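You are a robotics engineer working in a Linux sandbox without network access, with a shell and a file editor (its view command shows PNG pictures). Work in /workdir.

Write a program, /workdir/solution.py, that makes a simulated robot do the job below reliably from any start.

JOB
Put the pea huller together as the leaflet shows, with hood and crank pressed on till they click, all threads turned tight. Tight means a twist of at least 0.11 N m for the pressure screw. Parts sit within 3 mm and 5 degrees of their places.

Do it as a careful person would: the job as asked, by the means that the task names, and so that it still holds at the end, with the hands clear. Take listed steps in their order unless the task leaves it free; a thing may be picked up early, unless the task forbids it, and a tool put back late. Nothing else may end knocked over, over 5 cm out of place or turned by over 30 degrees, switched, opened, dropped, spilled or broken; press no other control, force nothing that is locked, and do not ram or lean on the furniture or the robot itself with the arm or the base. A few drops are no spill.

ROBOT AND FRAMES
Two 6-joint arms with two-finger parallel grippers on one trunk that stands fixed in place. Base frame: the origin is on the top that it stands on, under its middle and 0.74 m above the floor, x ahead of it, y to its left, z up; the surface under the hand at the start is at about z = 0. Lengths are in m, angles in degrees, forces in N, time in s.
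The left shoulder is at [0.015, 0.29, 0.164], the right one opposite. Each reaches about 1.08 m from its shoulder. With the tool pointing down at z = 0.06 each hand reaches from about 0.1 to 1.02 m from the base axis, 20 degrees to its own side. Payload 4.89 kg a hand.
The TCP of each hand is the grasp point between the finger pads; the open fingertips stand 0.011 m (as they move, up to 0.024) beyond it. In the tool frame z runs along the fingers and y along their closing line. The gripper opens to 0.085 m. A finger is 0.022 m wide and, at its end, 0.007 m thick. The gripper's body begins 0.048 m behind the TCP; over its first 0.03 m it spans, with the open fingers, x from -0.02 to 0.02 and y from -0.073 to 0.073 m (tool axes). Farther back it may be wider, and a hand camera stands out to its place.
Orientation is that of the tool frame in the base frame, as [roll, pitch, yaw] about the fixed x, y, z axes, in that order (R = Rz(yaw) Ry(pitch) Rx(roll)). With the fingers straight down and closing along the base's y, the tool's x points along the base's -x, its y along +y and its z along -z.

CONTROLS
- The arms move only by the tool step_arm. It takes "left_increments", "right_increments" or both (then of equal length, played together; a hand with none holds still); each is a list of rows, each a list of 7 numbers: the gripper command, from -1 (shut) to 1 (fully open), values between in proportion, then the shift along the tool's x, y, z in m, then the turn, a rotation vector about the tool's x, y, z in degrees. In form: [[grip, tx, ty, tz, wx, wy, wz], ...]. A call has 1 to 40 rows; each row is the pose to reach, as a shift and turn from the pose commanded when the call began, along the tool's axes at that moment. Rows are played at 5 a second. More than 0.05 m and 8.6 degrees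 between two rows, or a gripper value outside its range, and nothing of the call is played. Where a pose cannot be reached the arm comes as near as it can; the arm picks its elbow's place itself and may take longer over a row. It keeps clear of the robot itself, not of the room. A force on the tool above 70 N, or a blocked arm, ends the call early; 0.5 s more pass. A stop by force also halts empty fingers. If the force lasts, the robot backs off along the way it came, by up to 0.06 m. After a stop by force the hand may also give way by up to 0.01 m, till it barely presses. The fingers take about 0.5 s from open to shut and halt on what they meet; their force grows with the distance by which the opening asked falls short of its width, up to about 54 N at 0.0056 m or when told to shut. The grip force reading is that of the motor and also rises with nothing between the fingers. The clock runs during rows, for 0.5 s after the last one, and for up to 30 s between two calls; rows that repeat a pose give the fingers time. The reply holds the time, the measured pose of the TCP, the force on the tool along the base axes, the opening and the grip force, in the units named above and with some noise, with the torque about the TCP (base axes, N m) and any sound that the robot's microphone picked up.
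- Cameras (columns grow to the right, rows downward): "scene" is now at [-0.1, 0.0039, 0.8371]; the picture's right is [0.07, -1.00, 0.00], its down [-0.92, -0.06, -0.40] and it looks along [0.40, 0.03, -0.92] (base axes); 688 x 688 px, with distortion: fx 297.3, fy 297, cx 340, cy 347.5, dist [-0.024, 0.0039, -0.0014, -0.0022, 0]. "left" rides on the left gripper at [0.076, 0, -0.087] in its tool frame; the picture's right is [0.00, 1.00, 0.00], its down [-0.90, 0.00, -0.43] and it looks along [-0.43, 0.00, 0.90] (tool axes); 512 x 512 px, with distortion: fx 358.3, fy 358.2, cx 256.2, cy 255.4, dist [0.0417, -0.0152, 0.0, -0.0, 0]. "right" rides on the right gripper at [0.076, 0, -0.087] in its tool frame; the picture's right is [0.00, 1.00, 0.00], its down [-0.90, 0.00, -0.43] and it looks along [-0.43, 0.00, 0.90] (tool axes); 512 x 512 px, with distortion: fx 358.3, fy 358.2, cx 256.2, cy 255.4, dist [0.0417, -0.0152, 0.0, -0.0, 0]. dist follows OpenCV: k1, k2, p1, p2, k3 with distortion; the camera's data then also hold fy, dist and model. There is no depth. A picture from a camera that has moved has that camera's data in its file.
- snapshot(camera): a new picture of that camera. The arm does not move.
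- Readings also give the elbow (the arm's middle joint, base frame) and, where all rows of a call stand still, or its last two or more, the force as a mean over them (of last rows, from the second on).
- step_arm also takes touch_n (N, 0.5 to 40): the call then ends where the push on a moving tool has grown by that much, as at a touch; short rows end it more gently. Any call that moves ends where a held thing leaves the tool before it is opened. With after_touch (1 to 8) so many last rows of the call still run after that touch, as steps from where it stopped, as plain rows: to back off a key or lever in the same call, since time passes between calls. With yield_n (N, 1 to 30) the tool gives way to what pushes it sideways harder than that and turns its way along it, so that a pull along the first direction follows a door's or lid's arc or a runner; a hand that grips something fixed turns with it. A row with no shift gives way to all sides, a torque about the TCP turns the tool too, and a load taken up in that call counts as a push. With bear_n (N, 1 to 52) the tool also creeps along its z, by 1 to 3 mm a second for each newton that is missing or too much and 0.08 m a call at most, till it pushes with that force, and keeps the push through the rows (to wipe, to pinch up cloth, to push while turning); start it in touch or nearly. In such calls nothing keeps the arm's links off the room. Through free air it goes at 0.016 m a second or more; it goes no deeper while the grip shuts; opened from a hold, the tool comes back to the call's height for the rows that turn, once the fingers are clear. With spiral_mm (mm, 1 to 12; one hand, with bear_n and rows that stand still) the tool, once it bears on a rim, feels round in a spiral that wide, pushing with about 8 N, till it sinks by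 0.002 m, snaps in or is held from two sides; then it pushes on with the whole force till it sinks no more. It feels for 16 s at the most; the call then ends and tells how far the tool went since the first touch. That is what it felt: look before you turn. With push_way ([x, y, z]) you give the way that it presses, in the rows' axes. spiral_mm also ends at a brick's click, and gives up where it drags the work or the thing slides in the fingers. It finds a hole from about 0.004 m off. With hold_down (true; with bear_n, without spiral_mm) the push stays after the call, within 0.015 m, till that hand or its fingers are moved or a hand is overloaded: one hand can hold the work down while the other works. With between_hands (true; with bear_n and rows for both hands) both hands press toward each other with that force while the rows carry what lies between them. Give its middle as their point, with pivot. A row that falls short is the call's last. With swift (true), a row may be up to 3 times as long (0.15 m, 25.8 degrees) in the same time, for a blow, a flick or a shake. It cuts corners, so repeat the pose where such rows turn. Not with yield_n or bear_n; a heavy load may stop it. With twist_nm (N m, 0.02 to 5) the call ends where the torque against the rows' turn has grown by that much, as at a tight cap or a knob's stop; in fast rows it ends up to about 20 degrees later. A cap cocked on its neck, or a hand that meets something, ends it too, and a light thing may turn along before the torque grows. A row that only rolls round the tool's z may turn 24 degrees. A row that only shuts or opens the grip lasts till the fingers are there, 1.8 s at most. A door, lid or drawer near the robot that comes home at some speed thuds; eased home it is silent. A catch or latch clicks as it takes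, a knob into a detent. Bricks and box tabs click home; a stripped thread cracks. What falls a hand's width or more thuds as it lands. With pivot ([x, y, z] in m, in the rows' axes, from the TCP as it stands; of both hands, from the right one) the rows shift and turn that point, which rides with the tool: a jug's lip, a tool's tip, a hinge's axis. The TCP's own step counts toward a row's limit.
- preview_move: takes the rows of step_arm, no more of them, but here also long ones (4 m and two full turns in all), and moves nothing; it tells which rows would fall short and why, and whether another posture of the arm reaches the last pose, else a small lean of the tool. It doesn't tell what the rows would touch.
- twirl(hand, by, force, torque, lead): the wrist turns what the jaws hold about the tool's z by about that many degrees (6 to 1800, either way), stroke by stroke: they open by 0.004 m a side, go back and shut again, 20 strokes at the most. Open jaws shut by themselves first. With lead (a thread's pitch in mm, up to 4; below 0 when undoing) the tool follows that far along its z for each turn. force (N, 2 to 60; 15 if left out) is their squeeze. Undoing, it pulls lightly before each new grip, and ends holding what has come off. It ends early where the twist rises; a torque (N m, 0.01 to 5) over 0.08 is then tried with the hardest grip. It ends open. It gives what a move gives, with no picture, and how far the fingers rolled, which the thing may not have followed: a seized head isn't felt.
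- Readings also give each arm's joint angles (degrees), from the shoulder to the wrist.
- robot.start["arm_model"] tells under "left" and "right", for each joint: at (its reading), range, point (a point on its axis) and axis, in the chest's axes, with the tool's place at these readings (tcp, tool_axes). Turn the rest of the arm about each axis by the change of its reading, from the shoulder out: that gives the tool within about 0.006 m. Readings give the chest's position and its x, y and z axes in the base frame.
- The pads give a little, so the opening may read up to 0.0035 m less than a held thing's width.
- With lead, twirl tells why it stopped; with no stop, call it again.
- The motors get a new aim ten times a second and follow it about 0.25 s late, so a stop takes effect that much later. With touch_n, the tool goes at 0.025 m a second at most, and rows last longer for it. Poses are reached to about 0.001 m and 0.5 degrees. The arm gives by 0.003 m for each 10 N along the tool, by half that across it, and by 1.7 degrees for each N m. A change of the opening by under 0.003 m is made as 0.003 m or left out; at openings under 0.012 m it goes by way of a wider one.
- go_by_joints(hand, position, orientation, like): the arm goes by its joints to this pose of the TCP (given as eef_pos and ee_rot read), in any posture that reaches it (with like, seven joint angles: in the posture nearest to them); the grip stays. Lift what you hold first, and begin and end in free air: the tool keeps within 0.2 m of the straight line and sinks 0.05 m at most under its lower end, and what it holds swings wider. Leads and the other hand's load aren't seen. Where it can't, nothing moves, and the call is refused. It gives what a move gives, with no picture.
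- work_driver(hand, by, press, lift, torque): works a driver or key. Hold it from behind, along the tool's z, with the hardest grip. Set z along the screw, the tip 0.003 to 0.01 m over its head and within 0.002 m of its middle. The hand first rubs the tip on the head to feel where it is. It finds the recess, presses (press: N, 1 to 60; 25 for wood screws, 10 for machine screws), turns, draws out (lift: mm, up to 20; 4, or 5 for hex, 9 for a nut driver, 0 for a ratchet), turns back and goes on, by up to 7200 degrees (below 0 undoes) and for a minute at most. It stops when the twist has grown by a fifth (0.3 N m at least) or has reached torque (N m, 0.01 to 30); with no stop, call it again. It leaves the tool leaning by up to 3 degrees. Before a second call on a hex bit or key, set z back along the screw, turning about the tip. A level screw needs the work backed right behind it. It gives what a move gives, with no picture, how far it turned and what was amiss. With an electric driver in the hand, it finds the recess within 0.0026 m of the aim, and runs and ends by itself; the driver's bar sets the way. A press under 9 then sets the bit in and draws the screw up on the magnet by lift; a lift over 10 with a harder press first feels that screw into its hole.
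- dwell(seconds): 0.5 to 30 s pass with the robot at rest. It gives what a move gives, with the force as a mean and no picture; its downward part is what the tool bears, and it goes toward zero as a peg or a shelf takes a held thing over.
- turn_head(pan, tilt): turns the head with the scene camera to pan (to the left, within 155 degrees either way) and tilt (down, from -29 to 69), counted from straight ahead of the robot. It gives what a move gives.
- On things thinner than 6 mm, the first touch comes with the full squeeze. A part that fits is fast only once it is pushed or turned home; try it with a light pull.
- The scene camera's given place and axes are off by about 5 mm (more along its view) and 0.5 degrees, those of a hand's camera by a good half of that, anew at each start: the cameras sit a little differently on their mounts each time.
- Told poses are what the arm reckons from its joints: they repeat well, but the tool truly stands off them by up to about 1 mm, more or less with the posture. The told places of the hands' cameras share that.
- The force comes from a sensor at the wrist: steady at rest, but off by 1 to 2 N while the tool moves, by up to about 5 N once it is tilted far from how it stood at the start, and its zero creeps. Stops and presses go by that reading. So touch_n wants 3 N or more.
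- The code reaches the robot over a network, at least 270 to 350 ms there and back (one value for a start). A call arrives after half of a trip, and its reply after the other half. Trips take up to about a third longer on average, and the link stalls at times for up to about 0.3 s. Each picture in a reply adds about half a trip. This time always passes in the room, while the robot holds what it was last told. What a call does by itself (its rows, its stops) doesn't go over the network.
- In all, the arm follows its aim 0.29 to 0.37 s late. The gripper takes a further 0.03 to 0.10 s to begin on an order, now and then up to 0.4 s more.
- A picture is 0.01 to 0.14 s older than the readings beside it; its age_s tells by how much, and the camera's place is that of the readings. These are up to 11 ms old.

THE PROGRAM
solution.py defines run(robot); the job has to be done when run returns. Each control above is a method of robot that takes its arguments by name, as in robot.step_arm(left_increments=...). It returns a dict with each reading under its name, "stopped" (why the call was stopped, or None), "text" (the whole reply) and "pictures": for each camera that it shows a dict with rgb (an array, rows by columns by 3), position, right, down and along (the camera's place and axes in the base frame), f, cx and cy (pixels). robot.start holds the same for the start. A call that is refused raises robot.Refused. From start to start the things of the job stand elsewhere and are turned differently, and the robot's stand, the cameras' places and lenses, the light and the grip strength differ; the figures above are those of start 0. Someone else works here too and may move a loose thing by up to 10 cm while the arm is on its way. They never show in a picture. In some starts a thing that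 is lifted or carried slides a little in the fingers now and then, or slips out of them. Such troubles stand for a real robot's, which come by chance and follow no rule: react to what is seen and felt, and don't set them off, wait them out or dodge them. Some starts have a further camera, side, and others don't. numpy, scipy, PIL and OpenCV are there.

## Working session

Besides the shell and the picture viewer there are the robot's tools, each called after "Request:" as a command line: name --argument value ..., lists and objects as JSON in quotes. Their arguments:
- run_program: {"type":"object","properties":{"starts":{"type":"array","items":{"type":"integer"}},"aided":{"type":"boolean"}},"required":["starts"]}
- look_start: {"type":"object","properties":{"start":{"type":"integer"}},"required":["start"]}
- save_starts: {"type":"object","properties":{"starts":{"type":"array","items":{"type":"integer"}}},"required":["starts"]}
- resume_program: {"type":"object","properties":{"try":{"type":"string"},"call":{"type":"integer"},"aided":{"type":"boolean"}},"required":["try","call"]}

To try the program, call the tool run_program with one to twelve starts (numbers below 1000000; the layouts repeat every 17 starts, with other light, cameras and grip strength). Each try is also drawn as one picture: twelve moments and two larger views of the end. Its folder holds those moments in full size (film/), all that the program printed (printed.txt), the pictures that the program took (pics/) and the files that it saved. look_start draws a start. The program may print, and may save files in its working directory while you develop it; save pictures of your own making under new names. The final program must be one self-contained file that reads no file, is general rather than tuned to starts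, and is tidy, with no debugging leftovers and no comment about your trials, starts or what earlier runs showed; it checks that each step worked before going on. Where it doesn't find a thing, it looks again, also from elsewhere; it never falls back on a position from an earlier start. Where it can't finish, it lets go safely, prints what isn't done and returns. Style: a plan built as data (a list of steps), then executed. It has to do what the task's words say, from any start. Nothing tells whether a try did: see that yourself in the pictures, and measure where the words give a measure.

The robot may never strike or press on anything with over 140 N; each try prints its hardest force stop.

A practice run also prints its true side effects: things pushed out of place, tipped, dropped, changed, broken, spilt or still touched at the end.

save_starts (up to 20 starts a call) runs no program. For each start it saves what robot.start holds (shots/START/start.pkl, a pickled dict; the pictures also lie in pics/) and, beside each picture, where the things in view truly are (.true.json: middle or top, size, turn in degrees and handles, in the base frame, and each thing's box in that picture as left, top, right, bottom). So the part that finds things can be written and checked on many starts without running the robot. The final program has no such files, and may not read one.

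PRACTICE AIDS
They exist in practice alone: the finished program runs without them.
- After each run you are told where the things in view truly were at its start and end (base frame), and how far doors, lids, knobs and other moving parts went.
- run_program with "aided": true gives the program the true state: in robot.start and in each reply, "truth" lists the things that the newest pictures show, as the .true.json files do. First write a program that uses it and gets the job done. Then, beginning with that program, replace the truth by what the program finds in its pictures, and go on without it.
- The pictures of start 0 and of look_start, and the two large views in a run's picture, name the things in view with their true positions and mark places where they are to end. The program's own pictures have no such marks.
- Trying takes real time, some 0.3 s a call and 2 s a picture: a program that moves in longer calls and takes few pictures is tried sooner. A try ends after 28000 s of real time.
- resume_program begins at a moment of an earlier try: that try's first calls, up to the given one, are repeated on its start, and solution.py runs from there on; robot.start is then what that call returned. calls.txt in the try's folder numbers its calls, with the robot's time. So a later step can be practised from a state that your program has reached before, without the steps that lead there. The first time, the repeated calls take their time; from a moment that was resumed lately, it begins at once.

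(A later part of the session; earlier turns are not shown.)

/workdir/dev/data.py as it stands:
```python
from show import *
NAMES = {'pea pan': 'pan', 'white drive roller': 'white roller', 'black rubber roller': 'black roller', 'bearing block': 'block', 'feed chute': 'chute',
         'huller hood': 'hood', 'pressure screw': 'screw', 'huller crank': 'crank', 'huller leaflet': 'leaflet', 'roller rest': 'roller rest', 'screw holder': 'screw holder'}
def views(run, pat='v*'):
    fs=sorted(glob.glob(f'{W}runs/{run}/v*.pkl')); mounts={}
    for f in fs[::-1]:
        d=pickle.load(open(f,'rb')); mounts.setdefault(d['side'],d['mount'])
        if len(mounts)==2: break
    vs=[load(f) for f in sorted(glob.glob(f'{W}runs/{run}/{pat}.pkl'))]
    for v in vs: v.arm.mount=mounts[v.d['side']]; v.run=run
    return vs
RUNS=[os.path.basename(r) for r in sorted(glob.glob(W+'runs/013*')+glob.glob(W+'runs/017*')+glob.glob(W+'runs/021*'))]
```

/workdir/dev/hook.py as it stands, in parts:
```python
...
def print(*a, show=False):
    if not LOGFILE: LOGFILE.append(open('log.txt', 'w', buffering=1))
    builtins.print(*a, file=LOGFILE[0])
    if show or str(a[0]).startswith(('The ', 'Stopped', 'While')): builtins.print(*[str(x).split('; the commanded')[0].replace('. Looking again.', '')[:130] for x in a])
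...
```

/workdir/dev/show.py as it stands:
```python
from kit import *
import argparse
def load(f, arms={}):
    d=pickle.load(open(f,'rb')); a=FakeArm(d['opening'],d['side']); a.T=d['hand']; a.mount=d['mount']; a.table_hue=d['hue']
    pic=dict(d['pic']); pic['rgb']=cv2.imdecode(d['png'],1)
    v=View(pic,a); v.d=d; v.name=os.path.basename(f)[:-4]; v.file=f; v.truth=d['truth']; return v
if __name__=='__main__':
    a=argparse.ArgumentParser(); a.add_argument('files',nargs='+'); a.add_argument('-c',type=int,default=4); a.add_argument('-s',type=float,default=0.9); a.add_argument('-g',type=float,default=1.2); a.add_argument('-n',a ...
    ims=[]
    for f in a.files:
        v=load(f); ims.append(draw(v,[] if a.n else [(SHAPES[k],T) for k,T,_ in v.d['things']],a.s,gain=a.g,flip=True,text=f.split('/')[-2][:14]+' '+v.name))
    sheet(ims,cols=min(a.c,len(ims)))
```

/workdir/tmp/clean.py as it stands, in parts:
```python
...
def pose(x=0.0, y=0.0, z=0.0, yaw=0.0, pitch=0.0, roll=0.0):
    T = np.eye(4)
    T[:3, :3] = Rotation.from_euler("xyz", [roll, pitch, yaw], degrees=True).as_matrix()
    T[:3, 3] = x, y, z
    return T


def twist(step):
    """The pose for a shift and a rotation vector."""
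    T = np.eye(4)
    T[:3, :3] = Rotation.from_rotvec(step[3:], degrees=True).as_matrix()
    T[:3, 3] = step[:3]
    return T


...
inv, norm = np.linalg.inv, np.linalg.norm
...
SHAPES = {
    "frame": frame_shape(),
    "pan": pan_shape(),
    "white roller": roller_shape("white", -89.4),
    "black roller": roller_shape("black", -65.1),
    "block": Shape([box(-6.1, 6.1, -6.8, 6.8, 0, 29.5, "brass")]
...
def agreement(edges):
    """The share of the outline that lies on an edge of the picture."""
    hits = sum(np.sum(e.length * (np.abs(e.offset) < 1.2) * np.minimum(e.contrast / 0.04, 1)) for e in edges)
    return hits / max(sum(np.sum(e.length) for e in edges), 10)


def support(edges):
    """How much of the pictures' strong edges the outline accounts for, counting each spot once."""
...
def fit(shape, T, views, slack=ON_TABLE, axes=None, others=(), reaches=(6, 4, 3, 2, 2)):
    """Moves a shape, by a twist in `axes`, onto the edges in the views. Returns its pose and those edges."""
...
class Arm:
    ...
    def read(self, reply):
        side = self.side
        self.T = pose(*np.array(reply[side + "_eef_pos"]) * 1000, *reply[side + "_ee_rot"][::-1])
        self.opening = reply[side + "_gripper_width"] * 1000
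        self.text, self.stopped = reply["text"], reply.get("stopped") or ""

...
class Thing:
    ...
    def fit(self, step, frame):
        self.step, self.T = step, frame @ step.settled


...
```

View /workdir/tmp/a.jpg

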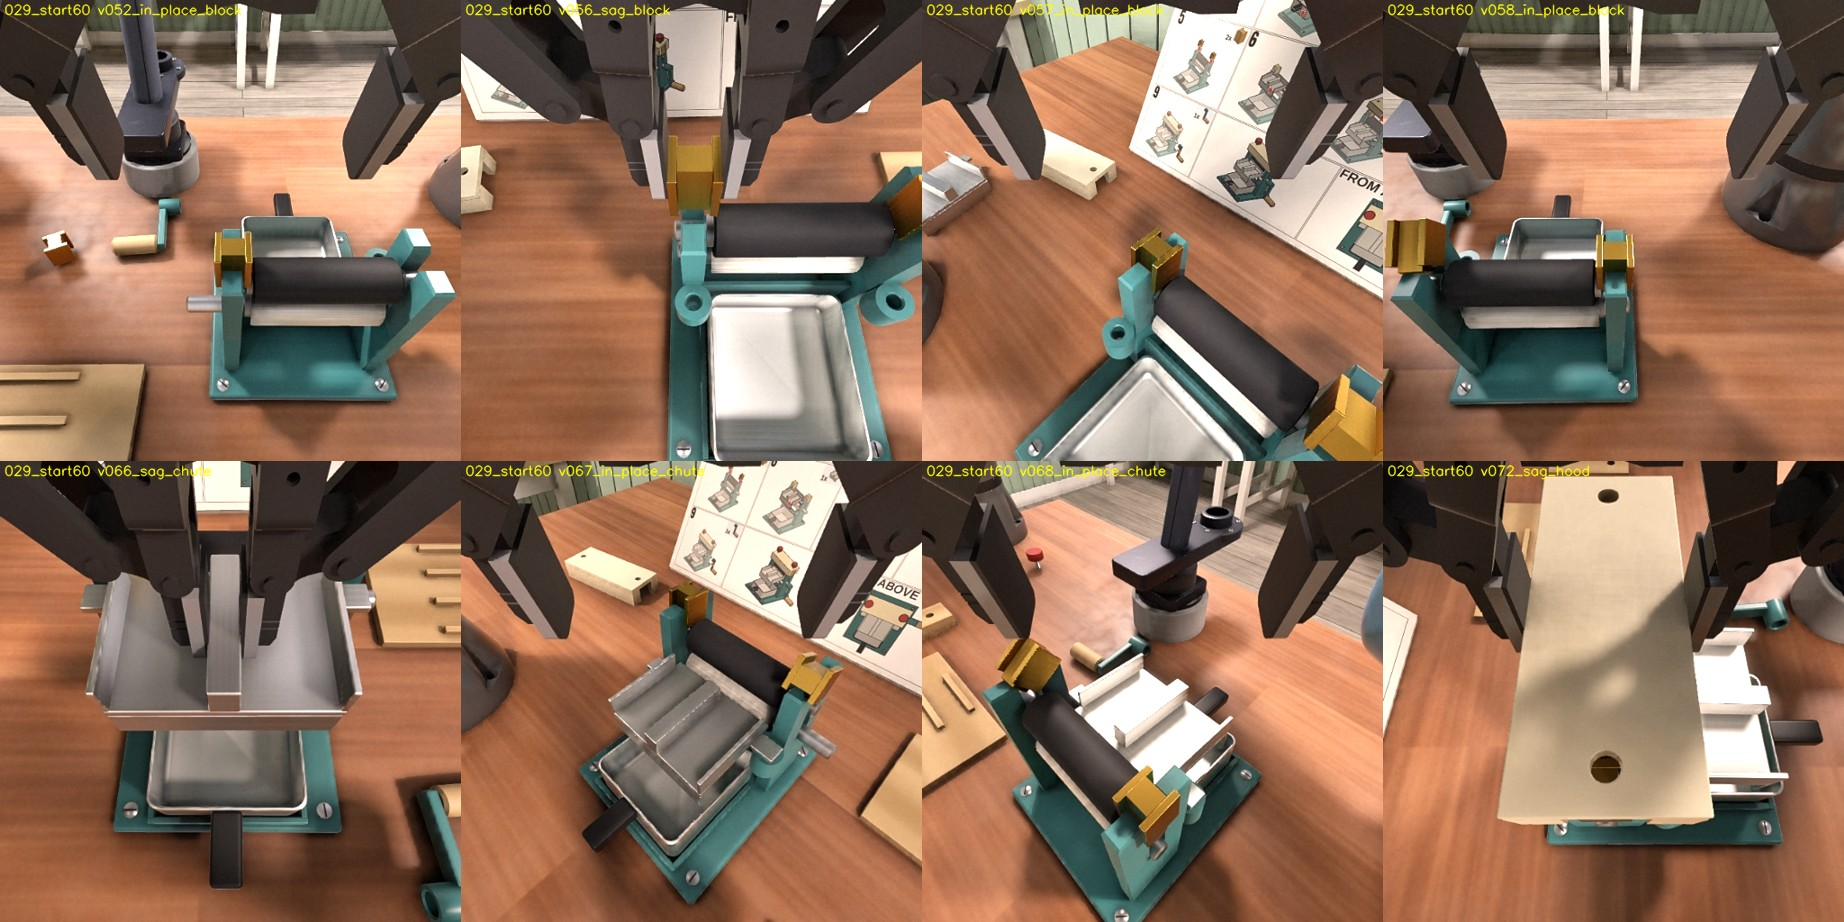

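```bash
cd /workdir; f(){ echo "=== $1 $2"; grep -v "preview\|^>> \|VIEW" runs/029_start$1/log.txt | grep -B$3 "$2" | cut -c1-$4; }; f 64 "block: it did not go" 42 150 | head -46; f 57 "hood: it did not go" 52 150 | head -34
```

```text
=== 64 block: it did not go
[228] 471s r n2  [291.3 107.2 180.9] [-180.    -0.1 -179.9] F[-0.1  0.5 -0.7] w20.7/55
[229] 473s r n10 {'touch_n': 8} [290.9 107.3 164.4] [-179.9   -0.1 -179.9] F[-0.2 -0.1  0.9] w20.7/55 stopped in row 8 (right hand): TOUCH
[230] 474s r n5 {'touch_n': 8} [290.9 107.3 164.4] [-179.9   -0.1 -179.9] F[-0.4  0.3  0.1] w20.7/55 stopped in row 3 (right hand): TOUCH
[231] 476s r n3  [290.6 106.9 181. ] [-180.    -0.5  179.7] F[-0.2  0.7 -0.5] w20.7/55
  fit block [290.6 106.9 147.2   0.    0.3  -0.3] moved [ 0.  0.  5.  0. -0. -0.] mis 5.0 agree 0.51
  SAG block -5.01 47
[233] 478s r n2  [289.1 107.4 180.5] [-180.    -0.4  179.7] F[0.7 0.2 0.3] w20.7/55
[234] 480s r n2  [288.9 107.2 180.7] [ 179.9   -0.1 -179.9] F[3.1 1.3 0.4] w20.7/54
[235] 482s r n10 {'touch_n': 8} [290.2 106.8 164.2] [ 179.9    0.  -180. ] F[2.8 1.1 0.7] w20.7/54 stopped in row 8 (right hand): TOUCH
[236] 484s r n5 {'touch_n': 8} [290.  107.  164.3] [-179.9    0.3 -180. ] F[2.8 1.2 0.7] w20.7/55 stopped in row 3 (right hand): TOUCH
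[237] 485s r n3  [288.6 106.6 181.2] [179.9  -0.4 179.9] F[5.6 0.3 1.1] w20.7/55
  fit block [288.6 106.7 147.4   0.2   0.2  -0.1] moved [ 0.  0.  5.  0. -0. -0.] mis 5.0 agree 0.51
  SAG block -5.05 46
[239] 487s r n2  [288.7 107.5 181.6] [179.9  -0.8 180. ] F[ 1.4 -0.3  0.8] w20.7/55
[240] 488s r n2  [288.7 107.6 181.6] [179.9  -0.8 180. ] F[ 1.6 -0.1  0.6] w20.7/55
[241] 490s r n2  [288.8 108.1 180.7] [ 179.8   -0.2 -180. ] F[0.8 0.5 0.6] w20.7/54
[242] 492s r n10 {'touch_n': 8} [290.1 107.7 164.4] [ 179.8   -0.1 -180. ] F[2.8 0.1 0.8] w20.7/55 stopped in row 8 (right hand): TOUCH
[243] 494s r n5 {'touch_n': 8} [290.  107.8 164.4] [-180.     0.1 -180. ] F[2.5 0.6 0.5] w20.7/55 stopped in row 3 (right hand): TOUCH
[244] 495s r n3  [289.  108.6 181. ] [179.8  -0.5 180. ] F[2.  0.7 0.1] w20.7/54
  fit block [288.9 108.7 147.3   0.2   0.4  -0. ] moved [ 0.  -0.   5.1  0.  -0.   0. ] mis 5.1 agree 0.53
  SAG block -5.06 47
[246] 497s r n2  [288.9 106.5 181.2] [179.9  -0.6 180. ] F[0.9 0.3 0.4] w20.7/55
[247] 498s r n2  [288.9 106.5 181.1] [179.9  -0.6 180. ] F[0.4 0.4 0. ] w20.7/55
[248] 500s r n2  [289.1 105.9 180.7] [-179.6   -0.5 -179.5] F[ 0.3  0.6 -0.3] w20.7/54
[249] 501s r n10 {'touch_n': 8} [289.6 105.8 179.9] [-179.6   -0.5 -179.5] F[-0.2  0.8  1. ] w20.7/55 stopped in row 3 (right hand): TOUCH
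[250] 503s r n10 {'touch_n': 8} [289.7 105.8 179.9] [-179.6   -0.5 -179.5] F[0.  0.6 1. ] w20.7/54 stopped in row 3 (right hand): TOUCH
[251] 504s r n2  [289.5 105.8 180.7] [ 179.8   -0.1 -180. ] F[-0.2  0.4 -0.4] w20.7/55
  fit block [289.7 106.  147.    0.3  -0.    0. ] moved [ 0.   0.   5.1  0.  -0.  -0. ] mis 5.1 agree 0.52
  SAG block -5.06 47
[253] 506s r n2  [289.3 106.9 180.4] [ 179.7   -0.1 -180. ] F[-0.3  0.7 -0.6] w20.7/54
[254] 508s r n10 {'touch_n': 8} [290.2 107.7 164.3] [ 179.7   -0.1 -180. ] F[-0.4 -0.2  2.7] w20.7/55 stopped in row 8 (right hand): TOUCH
[255] 510s r n5 {'touch_n': 8} [290.2 107.5 164.3] [ 179.8   -0.1 -180. ] F[ 0.3 -0.2  1.8] w20.7/55 stopped in row 3 (right hand): TOUCH
[256] 512s r n3  [288.8 106.5 181.1] [-179.7   -0.2 -180. ] F[-0.3  0.6 -1. ] w20.7/55
[257] 516s r n20  [ 429.1 -278.6  105.6] [-179.9   -0.2  142.6] F[-0.2  0.4 -0.1] w20.7/55
[258] 518s r n2  [ 429.6 -278.6   78.8] [-179.9   -0.2  142.6] F[ 0.   0.2 -0.3] w20.7/54
  fit block [ 429.6 -278.7   42.4   -0.1    0.1  -37.4] moved [ 0.   0.   2.4  0.  -0.  -0. ] mis 2.4 agree 0.45
  SAG block -2.42 41
[260] 520s r n2  [ 429.6 -278.6   78.6] [-179.9   -0.2  142.6] F[-0.2  0.3 -0.4] w20.7/55
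[261] 521s r n2  [ 429.6 -278.6   78.6] [-179.9   -0.2  142.6] F[-0.1  0.5 -0.3] w20.7/55
[262] 522s r n2  [ 430.4 -278.7   78.2] [-179.9   -0.2  142.6] F[-0.4  0.6 -0.4] w20.7/54
[263] 526s r n15 {'touch_n': 5} [ 430.5 -278.7   51.6] [-179.9   -0.2  142.6] F[0.4 0.7 0.7] w20.7/54 stopped in row 12 (right hand): TOUCH
[264] 527s r n6 {'touch_n': 5} [ 430.5 -278.7   51.6] [-179.9   -0.2  142.6] F[0.2 0.4 0.7] w20.7/55 stopped in row 2 (right hand): TOUCH
The block: it did not go into its place. Looking again.
=== 57 hood: it did not go
  fit hood [ 290.7 -101.2  153.7    0.1    0.1 -179.4] moved [ 0.  -0.  -0.3  0.  -0.   0. ] mis 0.3 agree 0.45
  SAG hood 0.34 88
[327] 690s r n2  [ 290.9 -101.3  181.8] [-179.9    0.   -89.3] F[-0.8 -0.1 -1.8] w56.0/43
[328] 693s r n10 {'touch_n': 8} [ 291.  -100.5  164.2] [179.7   0.3 -89.6] F[-2.6  2.7 -1.5] w56.0/43 stopped in row 9 (right hand): TOUCH
[329] 694s r n4 {'touch_n': 8} [ 290.3 -100.4  163.4] [179.8   0.3 -89.6] F[-3.7  4.4 -2.5] w56.0/43 stopped in row 3 (right hand): TOUCH
[330] 696s r n4 {'touch_n': 8} [ 290.3 -100.3  161.9] [179.9   0.3 -89.5] F[-4.3  4.1 -1.6] w56.0/43 stopped in row 3 (right hand): TOUCH
[331] 697s r n4 {'touch_n': 8} [ 290.3 -100.3  161.8] [179.9   0.4 -89.5] F[-4.5  3.7 -0.9] w56.0/43 stopped in row 3 (right hand): TOUCH
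[332] 699s r n3  [ 291.4 -102.2  181.5] [-179.5   -0.8  -89.9] F[-1.   0.1 -3.3] w56.0/42
  fit hood [ 291.7 -102.3  153.7    0.9    0.5  180. ] moved [ 0.  -0.  -0.2  0.  -0.   0. ] mis 0.2 agree 0.47
  SAG hood 0.23 92
[334] 701s r n2  [ 292.7 -101.2  181.2] [-179.5   -0.8  -89.9] F[-0.9  0.3 -3.1] w56.0/42
[335] 702s r n2  [ 292.7 -101.3  181.6] [180.   -0.2 -89.9] F[-1.1  0.2 -3.2] w56.0/43
[336] 704s r n2  [ 292.7 -101.3  181.6] [-179.9   -0.2  -89.9] F[-0.9  0.1 -2.8] w56.0/43
[337] 706s r n10 {'touch_n': 8} [ 292.1 -101.3  177.2] [-179.7    0.   -89.8] F[-1.   0.2 -2. ] w56.0/43 stopped in row 4 (right hand): TOUCH
[338] 708s r n9 {'touch_n': 8} [ 291.2 -101.2  165. ] [-180.    -0.6  -90. ] F[ 0.   0.2 -1.9] w56.0/43 stopped in row 7 (right hand): TOUCH
[339] 709s r n5 {'touch_n': 8} [ 290.9 -101.3  164.5] [179.7  -0.3 -89.7] F[-3.3  0.8 -0.1] w56.0/42 stopped in row 3 (right hand): TOUCH
[340] 711s r n3  [ 292.  -102.3  181.5] [-179.8    0.2  -89.2] F[-1.3 -0.7 -2.3] w56.0/42
  fit hood [ 292.1 -101.9  153.5   -0.1    0.2 -179.3] moved [-0.  -0.  -0.4  0.   0.  -0. ] mis 0.4 agree 0.44
  SAG hood 0.45 90
[342] 713s r n2  [ 290.1 -102.1  181.7] [-179.8    0.2  -89.2] F[-1.2 -0.2 -2.7] w56.0/43
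[343] 714s r n2  [ 288.9 -101.1  181.3] [-179.8    0.2  -89.7] F[-0.5 -0.5 -2.7] w56.0/43
[344] 717s r n10 {'touch_n': 8} [ 289.9 -100.2  162.5] [-179.8    0.1  -89.7] F[-0.5  0.8  0.1] w56.0/43 stopped in row 10 (right hand): TOUCH
[345] 719s r n4 {'touch_n': 8} [ 289.8 -100.2  162.2] [-179.7   -0.2  -89.8] F[-0.6  3.2 -1. ] w56.0/42 stopped in row 4 (right hand): TOUCH
[346] 721s r n3  [ 289.4 -102.7  180.9] [179.8   0.2 -89.3] F[-0.4  0.1 -2.4] w56.0/42
  fit hood [ 289.3 -102.2  152.9   -0.3   -0.1 -179.4] moved [-0.  -0.  -0.4  0.   0.  -0. ] mis 0.4 agree 0.47
  SAG hood 0.42 94
[348] 722s r n2  [290.4 -99.6 181.4] [179.8  -0.1 -89.8] F[-1.4 -0.2 -2.8] w56.0/43
[349] 725s r n10 {'touch_n': 8} [290.4 -99.6 162. ] [179.8  -0.3 -89.8] F[-1.6  0.   0. ] w56.0/43 stopped in row 9 (right hand): TOUCH
[350] 727s r n4 {'touch_n': 8} [290.3 -99.7 162.1] [-179.9   -0.1  -89.8] F[-1.1 -0.3 -0.2] w56.0/42 stopped in row 3 (right hand): TOUCH
[351] 728s r n3  [ 290.3 -101.   181.5] [179.8   0.3 -89.2] F[-0.8  0.  -2.7] w56.0/43
  fit hood [ 290.2 -100.5  153.6   -0.2   -0.2 -179.2] moved [-0.  -0.  -0.3  0.   0.   0. ] mis 0.3 agree 0.44
  SAG hood 0.34 88
[353] 730s r n2  [ 290.2 -102.7  181.5] [179.8   0.3 -89.7] F[-0.7  0.  -2.5] w56.0/42
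```

```bash
cd /workdir; f(){ echo "=== $1 $2"; grep -v "preview\|^>> \|VIEW" runs/029_start$1/log.txt | grep -B$3 "$2" | cut -c1-$4; }; f 59 "slipped" 4 210;  f 64 "slipped" 4 210; f 54 "slipped" 4 210; f 62 "turned" 14 150; f 63 "closed to" 5 150
```

```text
=== 59 slipped
  fit hood [371.1 348.6  -0.3  -0.    0.  -36.9] moved [-0.   0.  -0.3 -0.   0.  -0. ] mis 0.3 agree 0.96
  SAG hood 0.3 223
[265] 511s l n4 {'touch_n': 15} [370.8 348.3  52.4] [ 179.9    0.  -127. ] F[ 0.1 -0.1 -1.9] w55.9/48
[266] 515s l n20  [378.6 185.  206. ] [179.8   0.2 163.7] F[0.  0.4 0.5] w0.0/39 heard: thud stopped in row 15 (left hand): the held thing left the tool
The hood: it slipped out of the fingers. Looking again.
--
  fit hood [379.6 217.7  -0.4   0.   -0.   88.4] moved [ 0.  -0.  -0.4  0.  -0.  -0. ] mis 0.4 agree 0.95
  SAG hood 0.43 243
[298] 584s l n4 {'touch_n': 15} [380.3 218.2  53.4] [179.6   0.1 177.9] F[ 0.  -0.2 -1.7] w55.9/47
[299] 585s l n19  [379.3 218.8 185.5] [179.6   0.2 178. ] F[ 0.  -0.3 -0.1] w0.0/35 stopped in row 4 (left hand): the held thing left the tool
The hood: it slipped out of the fingers. Looking again.
=== 64 slipped
  fit hood [395.1 371.9  -0.5   0.   -0.2 -16.6] moved [-0.   0.  -0.5 -0.   0.  -0. ] mis 0.5 agree 0.63
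  SAG hood 0.46 153
[383] 763s l n4 {'touch_n': 15} [394.5 372.5  54. ] [ 179.9    0.  -107.1] F[-0.7 -0.7 -1.3] w55.9/0
[384] 764s l n1 {'touch_n': 15} [394.7 372.2  53. ] [ 179.9    0.  -107.1] F[-0.8 -0.6 -1.6] w0.0/44 stopped in row 1 (left hand): the held thing left the tool
The hood: it slipped out of the fingers. Looking again.
--
  fit hood [415.3 368.1  -0.3  -0.   -0.  159.4] moved [ 0.  -0.  -0.3 -0.  -0.  -0. ] mis 0.3 agree 0.65
  SAG hood 0.32 169
[418] 834s l n4 {'touch_n': 15} [416.3 368.   53.8] [ 180.     0.2 -110.7] F[ 0.2 -0.9 -2. ] w55.2/2
[419] 835s l n20  [416.9 367.6  62.4] [-179.9    0.2 -110.7] F[-0.8 -0.6 -1.1] w0.0/37 stopped in row 1 (left hand): the held thing left the tool
The hood: it slipped out of the fingers. Looking again.
=== 54 slipped
  fit block [115.5 -76.4   0.1   0.    0.1  71.2] moved [ 0.   0.   0.1  0.  -0.  -0. ] mis 0.1 agree 0.91
  SAG block -0.07 79
[176] 344s r n4 {'touch_n': 15} [115.3 -76.3  64.4] [ 179.9    0.  -108.8] F[ 0.2  0.2 -0.8] w20.9/54
[177] 346s r n18  [131.5 -70.5 209.9] [-179.8    0.1 -116.6] F[-0.6 -0.1  0.9] w0.0/44 heard: thud stopped in row 6 (right hand): the held thing left the tool
The block: it slipped out of the fingers. Looking again.
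--
  SAG block 0.08 92
[230] 451s r n4 {'touch_n': 15} [112.6 224.7  56.3] [-179.6   29.9  149.6] F[ 0.  -0.5 -2.1] w22.0/53
[231] 456s r n20  [105.2 223.1 201.7] [-180.    -0.2 -108.6] F[ 0.   0.4 -0.6] w22.0/53
[232] 458s r n20  [103.4 221.9 202.2] [-179.6   -2.7  -76.4] F[-0.1  0.1 -0.2] w0.0/43 heard: thud stopped in row 5 (right hand): the held thing left the tool
The block: it slipped out of the fingers. Looking again.
--
  fit block [ 220.4 -259.4   -0.2    0.2   -0.  -109.9] moved [ 0.  -0.  -0.2 -0.  -0.   0. ] mis 0.2 agree 0.87
  SAG block 0.17 79
[342] 677s l n4 {'touch_n': 15} [ 220.9 -259.4   64.6] [-179.7    0.    70.6] F[ 0.7  0.2 -1.3] w20.9/54
[343] 678s l n20  [ 220.5 -259.3  193.6] [-179.7    0.1   70.6] F[-0.5 -0.1  0.5] w0.0/40 stopped in row 4 (left hand): the held thing left the tool
The block: it slipped out of the fingers. Looking again.
=== 62 turned
[94] 216s r n4  [101.1  49.1  59.9] [-179.6    0.2    0. ] F[ 0.2 -0.6 -0.7] w18.0/59
[95] 217s r n2  [101.   50.6  63. ] [179.5  -0.2   0.1] F[ 0.4 -0.4 -1.3] w18.0/59
  fit pan [172.2  50.3  25.2  -0.5  -0.1   0. ] moved [-0.  -0.   2.5 -0.  -0.  -0. ] mis 2.5 agree 0.27
  SAG pan -2.5 75
[97] 219s r n4  [70.9 49.9 64.1] [180.    0.2   0. ] F[ 0.6 -0.5 -1. ] w18.0/59
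[98] 222s r n10  [ 70.5  51.1 188.9] [179.7  -0.3   0. ] F[ 0.6 -0.4 -1.4] w18.0/59
[99] 227s r n20  [163.7 170.5 210.5] [-179.9    0.1 -129.8] F[ 0.4 -0.9 -1. ] w18.0/59
[100] 233s r n20  [234.5 230.6  93.4] [-179.8    0.   154.6] F[ 0.3 -0.8 -0.8] w18.0/59
[101] 234s r n1  [234.6 230.2  79.7] [-179.9   -0.3  154.4] F[ 0.1  0.  -0.9] w18.0/58
  fit pan [170.3 261.   39.1   0.   -0.2 154.4] moved [ 0.   0.  -0.4  0.   0.   0. ] mis 0.4 agree 0.27
  SAG pan 0.44 81
[103] 236s r n2  [234.6 230.1  80.6] [180.   -0.3 154.4] F[ 0.3 -0.2 -1.1] w18.0/59
[104] 239s r n15 {'touch_n': 5} [235.1 230.7  48.8] [179.9  -0.4 154.4] F[ 0.4 -1.   1.2] w18.0/58 stopped in row 14 (right hand): TOUCH
[105] 241s r n4 {'touch_n': 5} [234.9 230.2  48.7] [179.8  -0.4 154.5] F[-0.1 -1.3  1. ] w18.0/59 stopped in row 3 (right hand): TOUCH
The pan: it has turned in the fingers. Looking again.
=== 63 closed to
[340] 670s l n6  [ 283.8 -101.4   82.7] [-180.    15.    37.4] F[-0.3 -0.3 -0.7] w54.0/0
  fit screw [ 271.  -110.6   -0.    -0.    -0.   129.6] moved [ 0.1  0.  -0.  -0.   0.   2.3] mis 0.2 agree 0.98
[342] 672s l n2  [ 281.9 -102.1   76. ] [-180.    15.    39.5] F[-0.1 -0.2 -0.7] w44.0/0 heard: thud
[343] 674s l n8 {'touch_n': 8} [ 274.  -107.7   39. ] [-180.    15.    39.5] F[ 0.2  0.4 -0.7] w44.0/0
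[344] 676s l n3  [ 273.9 -107.8   38.9] [-180.    15.    39.5] F[-0.2  0.4 -0.6] w0.0/32
The screw: the fingers closed to 0 mm instead of 25 mm. Looking again.
```

```bash
cd /workdir; grep -n "VIEW\|SAG\|^The" runs/029_start64/log.txt | grep -B22 "block: it did" | awk '{print $2,$3,$4,$5}' | tr '\n' ';'; echo; grep -n "VIEW\|SAG\|^The" runs/029_start57/log.txt | grep -B24 "hood: it did" | awk '{print $2,$3,$4,$5}' | tr '\n' ';'; echo;  grep -v "preview\|^>> \|VIEW" runs/029_start64/log.txt | grep -B52 "block: it did not go" | head -11 | cut -c1-150; grep -v "preview\|^>> \|VIEW" runs/029_start62/log.txt | grep -B26 "turned" | head -13 | cut -c1-150
```

```text
VIEW v044_sag_block  ;SAG block -0.35 95;VIEW v045_in_place_block  ;VIEW v046_in_place_block  ;VIEW v047_pick_block  ;VIEW v048_pick_block  ;VIEW v049_sag_block  ;SAG block -0.25 91;VIEW v050_sag_block  ;SAG block -4.15 46;VIEW v051_sag_block  ;SAG block -5.03 47;VIEW v052_sag_block  ;SAG block -5.01 47;VIEW v053_sag_block  ;SAG block -5.05 46;VIEW v054_sag_block  ;SAG block -5.06 47;VIEW v055_sag_block  ;SAG block -5.06 47;VIEW v056_sag_block  ;SAG block -2.42 41;block: it did not;
VIEW v062_sag_chute  ;SAG chute 0.9 159;VIEW v063_sag_chute  ;SAG chute 0.71 185;VIEW v064_in_place_chute  ;VIEW v065_in_place_chute  ;VIEW v066_pick_hood  ;VIEW v067_pick_hood  ;VIEW v068_sag_hood  ;SAG hood 4.32 136;VIEW v069_sag_hood  ;SAG hood 0.34 88;VIEW v070_sag_hood  ;SAG hood 0.23 92;VIEW v071_sag_hood  ;SAG hood 0.45 90;VIEW v072_sag_hood  ;SAG hood 0.42 94;VIEW v073_sag_hood  ;SAG hood 0.34 88;VIEW v074_sag_hood  ;SAG hood 0.35 92;VIEW v075_sag_hood  ;SAG hood 0.13 89;hood: it did not;
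  fit block [290.4 107.3 145.9   0.   -0.1  -0.4] moved [ 0.   0.   4.2  0.  -0.  -0. ] mis 4.2 agree 0.51
  SAG block -4.15 46
[221] 461s r n2  [290.1 107.3 180.1] [-180.    -0.1 -179.9] F[ 0.1  0.7 -0.5] w20.7/54
[222] 462s r n2  [290.1 107.4 180.1] [-180.    -0.1 -179.9] F[-0.1  0.6 -0.3] w20.7/54
[223] 463s r n2  [290.1 107.4 180.9] [-180.    -0.1 -179.9] F[ 0.3  0.4 -0.6] w20.7/54
[224] 466s r n10 {'touch_n': 8} [290.5 106.8 164.6] [-179.9   -0.1 -179.9] F[0.3 0.3 1. ] w20.7/55 stopped in row 8 (right hand): TOUCH
[225] 467s r n5 {'touch_n': 8} [290.4 106.8 164.6] [-180.    -0.1 -179.9] F[-0.4 -1.   1.8] w20.7/55 stopped in row 3 (right hand): TOUCH
[226] 469s r n3  [289.3 106.6 180.1] [-180.    -0.1 -179.9] F[ 0.2  0.4 -1.1] w20.7/54
  fit block [289.5 106.6 146.3   0.   -0.    0.1] moved [ 0.  0.  5.  0. -0. -0.] mis 5.0 agree 0.54
  SAG block -5.03 47
[228] 471s r n2  [291.3 107.2 180.9] [-180.    -0.1 -179.9] F[-0.1  0.5 -0.7] w20.7/55
[83] 191s r n6  [234.9 231.   85.7] [-179.8   -0.1  154.2] F[ 0.3 -0.3  0.4] w45.2/0
  fit pan [170.6 260.7   0.    0.   -0.  154.5] moved [-0.8  0.7  0.   0.  -0.   0.4] mis 1.1 agree 0.59
[85] 193s r n2  [235.1 230.1  78.7] [-179.8   -0.1  154.2] F[ 0.4 -0.5  0.4] w35.2/0
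[86] 196s r n8 {'touch_n': 8} [235.1 230.8  40.4] [-179.8   -0.1  154.7] F[ 0.4 -0.5  0.2] w35.2/0
[87] 198s r n3  [235.1 230.8  40.4] [-179.9   -0.1  154.7] F[0.3 0.1 0.6] w18.0/58
  fit pan [170.8 261.1  -0.4   0.1   0.1 154.7] moved [ 0.   0.  -0.3  0.   0.   0. ] mis 0.3 agree 0.56
  SAG pan 0.31 245
[89] 200s r n4 {'touch_n': 15} [235.1 230.5  65.9] [179.7  -0.2 154.7] F[-0.2 -0.6 -1.4] w18.0/59
[90] 205s r n20  [135.  139.7 210.1] [-179.8   -0.3  -96.1] F[ 0.2  0.  -0.8] w18.0/59
[91] 210s r n16  [ 69.3  50.3 188.3] [179.9  -0.1  -0.4] F[ 0.5 -0.4 -1.1] w18.0/58
[92] 212s r n10  [69.5 51.1 65.9] [179.9  -0.4  -0.4] F[ 0.  -0.3  2.7] w18.0/59
[93] 214s r n2  [70.  50.2 65.6] [-179.6   -0.3    0. ] F[-2.6 -0.4  8.8] w18.0/58
[94] 216s r n4  [101.1  49.1  59.9] [-179.6    0.2    0. ] F[ 0.2 -0.6 -0.7] w18.0/59
```

```bash
cd /workdir/dev; cat > sag2.py <<'EOF'
from seek import *
import re
def cases(run):
    L=open(f'{W}runs/{run}/log.txt').read().split('\n'); first=False
    for i,l in enumerate(L):
        if l.startswith('>> pick_'): first=True
        if l.startswith('  VIEW') and '_sag_' in l:
            m=re.match(r'  fit (.*?) \[(.*?)\] moved \[(.*?)\]',L[i+1]); p=np.array(m[2].split(),float); mv=np.array(m[3].split(),float)
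            T=pose(*p[:3],p[5],p[4],p[3])@inv(twist(mv)); s=L[i+2].split()
            yield l.split()[1],m[1],T,float(s[-2]),float(s[-1]),first; first=False
if __name__=='__main__':
  for run in [os.path.basename(r) for pat in sys.argv[1:] for r in sorted(glob.glob(W+'runs/'+pat))]:
    for n,kind,T,sag,sup,first in cases(run):
        v=load(f'{W}runs/{run}/{n}.pkl'); held=inv(v.hand)@T; out=[]
        for z in (0,4,8,12):
            U,e=fit(SHAPES[kind],v.hand@pose(z=z)@held,[v],(0,0,6,0,0,0),v.hand,reaches=(6,4,3,2,2)); out.append(((inv(v.hand)@U-held)[2,3],support(e),agreement(e)))
        b=max(out,key=lambda o:o[1])
        if first: base=b
        if abs(b[0]-sag)>0.6 or b[1]<0.7*base[1]: print(run[4:],n,'first' if first else '',f'old {sag:.1f}/{sup:.0f} base {base[0]:.1f}/{base[1]:.0f}/{base[2]:.2f} new',*[f'{a:.1f}/{s:.0f}/{g:.2f}' for a,s,g in out],flush=True)
EOF
export OMP_NUM_THREADS=1 OPENBLAS_NUM_THREADS=1; (python3 sag2.py '028_*' '025_*' > ../tmp/o1.txt &  python3 sag2.py '029_*' > ../tmp/o2.txt; wait); cat ../tmp/o1.txt; grep -v "start60 v.*hood" ../tmp/o2.txt
```

```text
start44 v088_sag_crank  old -2.2/43 base -0.1/73/0.79 new -0.1/40/0.53 5.4/23/0.36 6.3/22/0.36 10.9/22/0.31
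start46 v086_sag_crank  old 1.0/122 base 0.3/199/0.79 new 0.8/122/0.50 1.2/130/0.53 6.4/112/0.57 11.9/77/0.42
start50 v024_sag_pan first old -1.0/40 base 0.4/63/0.79 new 0.4/63/0.79 0.4/63/0.77 7.2/20/0.32 9.6/29/0.35
start51 v025_sag_pan first old 2.4/39 base 0.1/50/0.70 new 0.1/50/0.70 2.3/36/0.44 9.3/26/0.33 9.4/24/0.30
start51 v080_sag_crank  old 1.5/102 base -0.1/197/0.78 new 1.3/100/0.43 1.5/95/0.41 5.1/54/0.29 13.0/55/0.33
start51 v081_sag_crank  old 1.5/125 base -0.1/197/0.78 new 1.5/127/0.57 1.5/130/0.58 7.1/53/0.31 12.2/69/0.38
start53 v062_sag_hood  old 0.1/158 base 0.0/193/0.75 new -0.1/147/0.63 -0.1/147/0.63 1.3/147/0.59 10.3/32/0.17
start55 v117_sag_crank  old -3.3/119 base -0.6/171/0.67 new -0.6/101/0.46 -0.4/110/0.53 9.4/55/0.34 10.3/55/0.33
start55 v118_sag_crank  old -3.6/105 base -0.6/171/0.67 new -1.0/104/0.46 3.1/45/0.31 8.7/55/0.35 9.5/58/0.35
start57 v024_sag_pan first old -0.3/46 base 3.3/50/0.61 new -0.3/45/0.65 3.3/50/0.61 4.5/38/0.45 9.6/26/0.36
start57 v042_sag_blackroller first old -0.0/55 base 8.3/75/0.56 new 0.0/57/0.40 6.2/64/0.49 6.2/69/0.52 8.3/75/0.56
start57 v043_sag_blackroller  old -0.2/49 base 8.3/75/0.56 new -0.2/49/0.37 6.3/65/0.43 6.3/64/0.44 6.3/68/0.45
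start57 v069_sag_hood  old 0.3/88 base 4.3/152/0.54 new 0.2/88/0.44 5.0/76/0.36 9.7/116/0.50 9.7/117/0.50
start57 v070_sag_hood  old 0.2/92 base 4.3/152/0.54 new 0.4/92/0.47 5.2/76/0.38 9.0/117/0.49 9.0/118/0.49
start57 v071_sag_hood  old 0.5/90 base 4.3/152/0.54 new 0.5/88/0.43 3.9/78/0.32 10.0/98/0.42 10.1/99/0.42
start57 v072_sag_hood  old 0.4/94 base 4.3/152/0.54 new 0.2/93/0.46 3.9/87/0.36 10.2/97/0.42 10.2/97/0.42
start57 v073_sag_hood  old 0.3/88 base 4.3/152/0.54 new 0.3/87/0.43 4.1/70/0.31 10.0/95/0.42 10.0/96/0.42
start57 v074_sag_hood  old 0.3/92 base 4.3/152/0.54 new 0.5/93/0.46 4.0/90/0.36 9.9/108/0.44 9.9/109/0.44
start57 v075_sag_hood  old 0.1/89 base 4.3/152/0.54 new -0.0/89/0.42 4.1/82/0.35 9.6/108/0.44 9.7/108/0.44
start57 v083_sag_hood first old -0.1/92 base 4.7/109/0.43 new -0.1/88/0.41 4.7/108/0.43 4.7/109/0.43 11.3/29/0.21
start57 v084_sag_hood  old -0.1/80 base 4.7/109/0.43 new -0.1/79/0.38 5.2/100/0.40 5.2/100/0.41 12.0/39/0.24
start57 v096_sag_screw  old 0.2/30 base 0.9/35/0.46 new 0.3/29/0.37 1.6/30/0.45 11.7/26/0.44 12.1/29/0.47
start58 v101_sag_screw  old 1.8/40 base -0.4/77/0.86 new 1.7/41/0.49 1.8/39/0.46 5.0/31/0.42 5.2/33/0.47
start60 v031_sag_pan first old -1.4/49 base 0.6/58/0.70 new -0.1/57/0.56 0.6/58/0.70 8.2/29/0.39 8.3/36/0.43
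start62 v026_sag_pan  old -2.5/75 base 0.2/247/0.56 new -2.6/76/0.27 8.2/133/0.33 10.8/252/0.61 10.8/255/0.62
start62 v027_sag_pan  old 0.4/81 base 0.2/247/0.56 new 0.2/80/0.27 4.1/68/0.22 7.8/118/0.34 8.0/123/0.35
start62 v072_sag_hood  old 0.3/189 base 0.2/182/0.75 new 1.3/139/0.61 1.3/141/0.62 1.3/141/0.62 8.5/86/0.34
start63 v025_sag_pan  old 1.2/46 base 0.6/55/0.72 new 0.5/50/0.48 5.6/49/0.45 5.7/49/0.46 8.9/40/0.48
start63 v026_sag_pan  old 0.4/41 base 0.6/55/0.72 new 0.4/40/0.54 5.8/33/0.40 6.2/40/0.50 8.8/33/0.53
start63 v027_sag_pan  old 1.6/39 base 0.6/55/0.72 new 1.6/42/0.51 4.3/60/0.66 7.1/31/0.48 7.2/23/0.29
start63 v028_sag_pan  old 1.5/43 base 0.6/55/0.72 new 1.5/44/0.52 4.3/57/0.61 7.0/30/0.44 9.6/30/0.39
start63 v029_sag_pan  old 1.1/45 base 0.6/55/0.72 new 1.1/45/0.48 3.8/50/0.57 6.6/29/0.49 9.0/28/0.39
start63 v041_sag_blackroller first old 0.4/88 base 3.9/83/0.51 new 0.4/83/0.41 0.4/83/0.40 3.9/83/0.51 5.0/82/0.51
start63 v079_sag_screw  old -1.0/38 base 1.5/43/0.69 new -1.0/39/0.54 1.4/40/0.56 7.3/27/0.43 11.0/20/0.35
start64 v050_sag_block  old -4.2/46 base -0.3/91/0.90 new -1.0/44/0.46 7.7/54/0.59 11.7/86/0.87 11.7/86/0.87
start64 v051_sag_block  old -5.0/47 base -0.3/91/0.90 new 1.2/44/0.49 10.8/81/0.83 10.8/81/0.85 10.8/81/0.85
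start64 v052_sag_block  old -5.0/47 base -0.3/91/0.90 new -0.8/45/0.49 4.6/51/0.52 10.8/80/0.83 10.8/80/0.83
start64 v053_sag_block  old -5.0/46 base -0.3/91/0.90 new 0.1/45/0.47 10.6/82/0.88 10.7/83/0.87 10.7/82/0.87
start64 v054_sag_block  old -5.1/47 base -0.3/91/0.90 new 0.4/46/0.48 5.7/52/0.52 10.6/83/0.87 10.7/84/0.87
start64 v055_sag_block  old -5.1/47 base -0.3/91/0.90 new 1.5/45/0.46 5.3/51/0.54 10.7/82/0.89 10.7/82/0.88
start64 v056_sag_block  old -2.4/41 base -0.3/91/0.90 new -2.4/41/0.43 7.7/42/0.47 13.6/83/0.89 13.6/84/0.89
start64 v071_sag_chute  old 6.7/180 base -0.3/232/0.56 new 4.9/133/0.37 6.7/182/0.44 7.8/198/0.46 7.8/197/0.46Traceback (most recent call last):
  File "/workdir/dev/sag2.py", line 13, in <module>
    for n,kind,T,sag,sup,first in cases(run):
                                  ~~~~~^^^^^
  File "/workdir/dev/sag2.py", line 10, in cases
    yield l.split()[1],m[1],T,float(s[-2]),float(s[-1]),first; first=False
                              ~~~~~^^^^^^^
ValueError: could not convert string to float: 'pan'
```

```bash
cd /workdir/dev; R=../runs/029_start57; python3 show.py $R/v067* $R/v068* $R/v069* $R/v075* ../runs/029_start64/v049* ../runs/029_start64/v050* ../runs/029_start62/v02[5-9]_sag* -n -c 4 -s 0.8; ls ../runs/029_start62/v02[5-9]*
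```

```text
../runs/029_start62/v025_sag_pan.pkl
../runs/029_start62/v026_sag_pan.pkl
../runs/029_start62/v027_sag_pan.pkl
../runs/029_start62/v028_seek_pan.pkl
../runs/029_start62/v029_seek_pan.pkl
```

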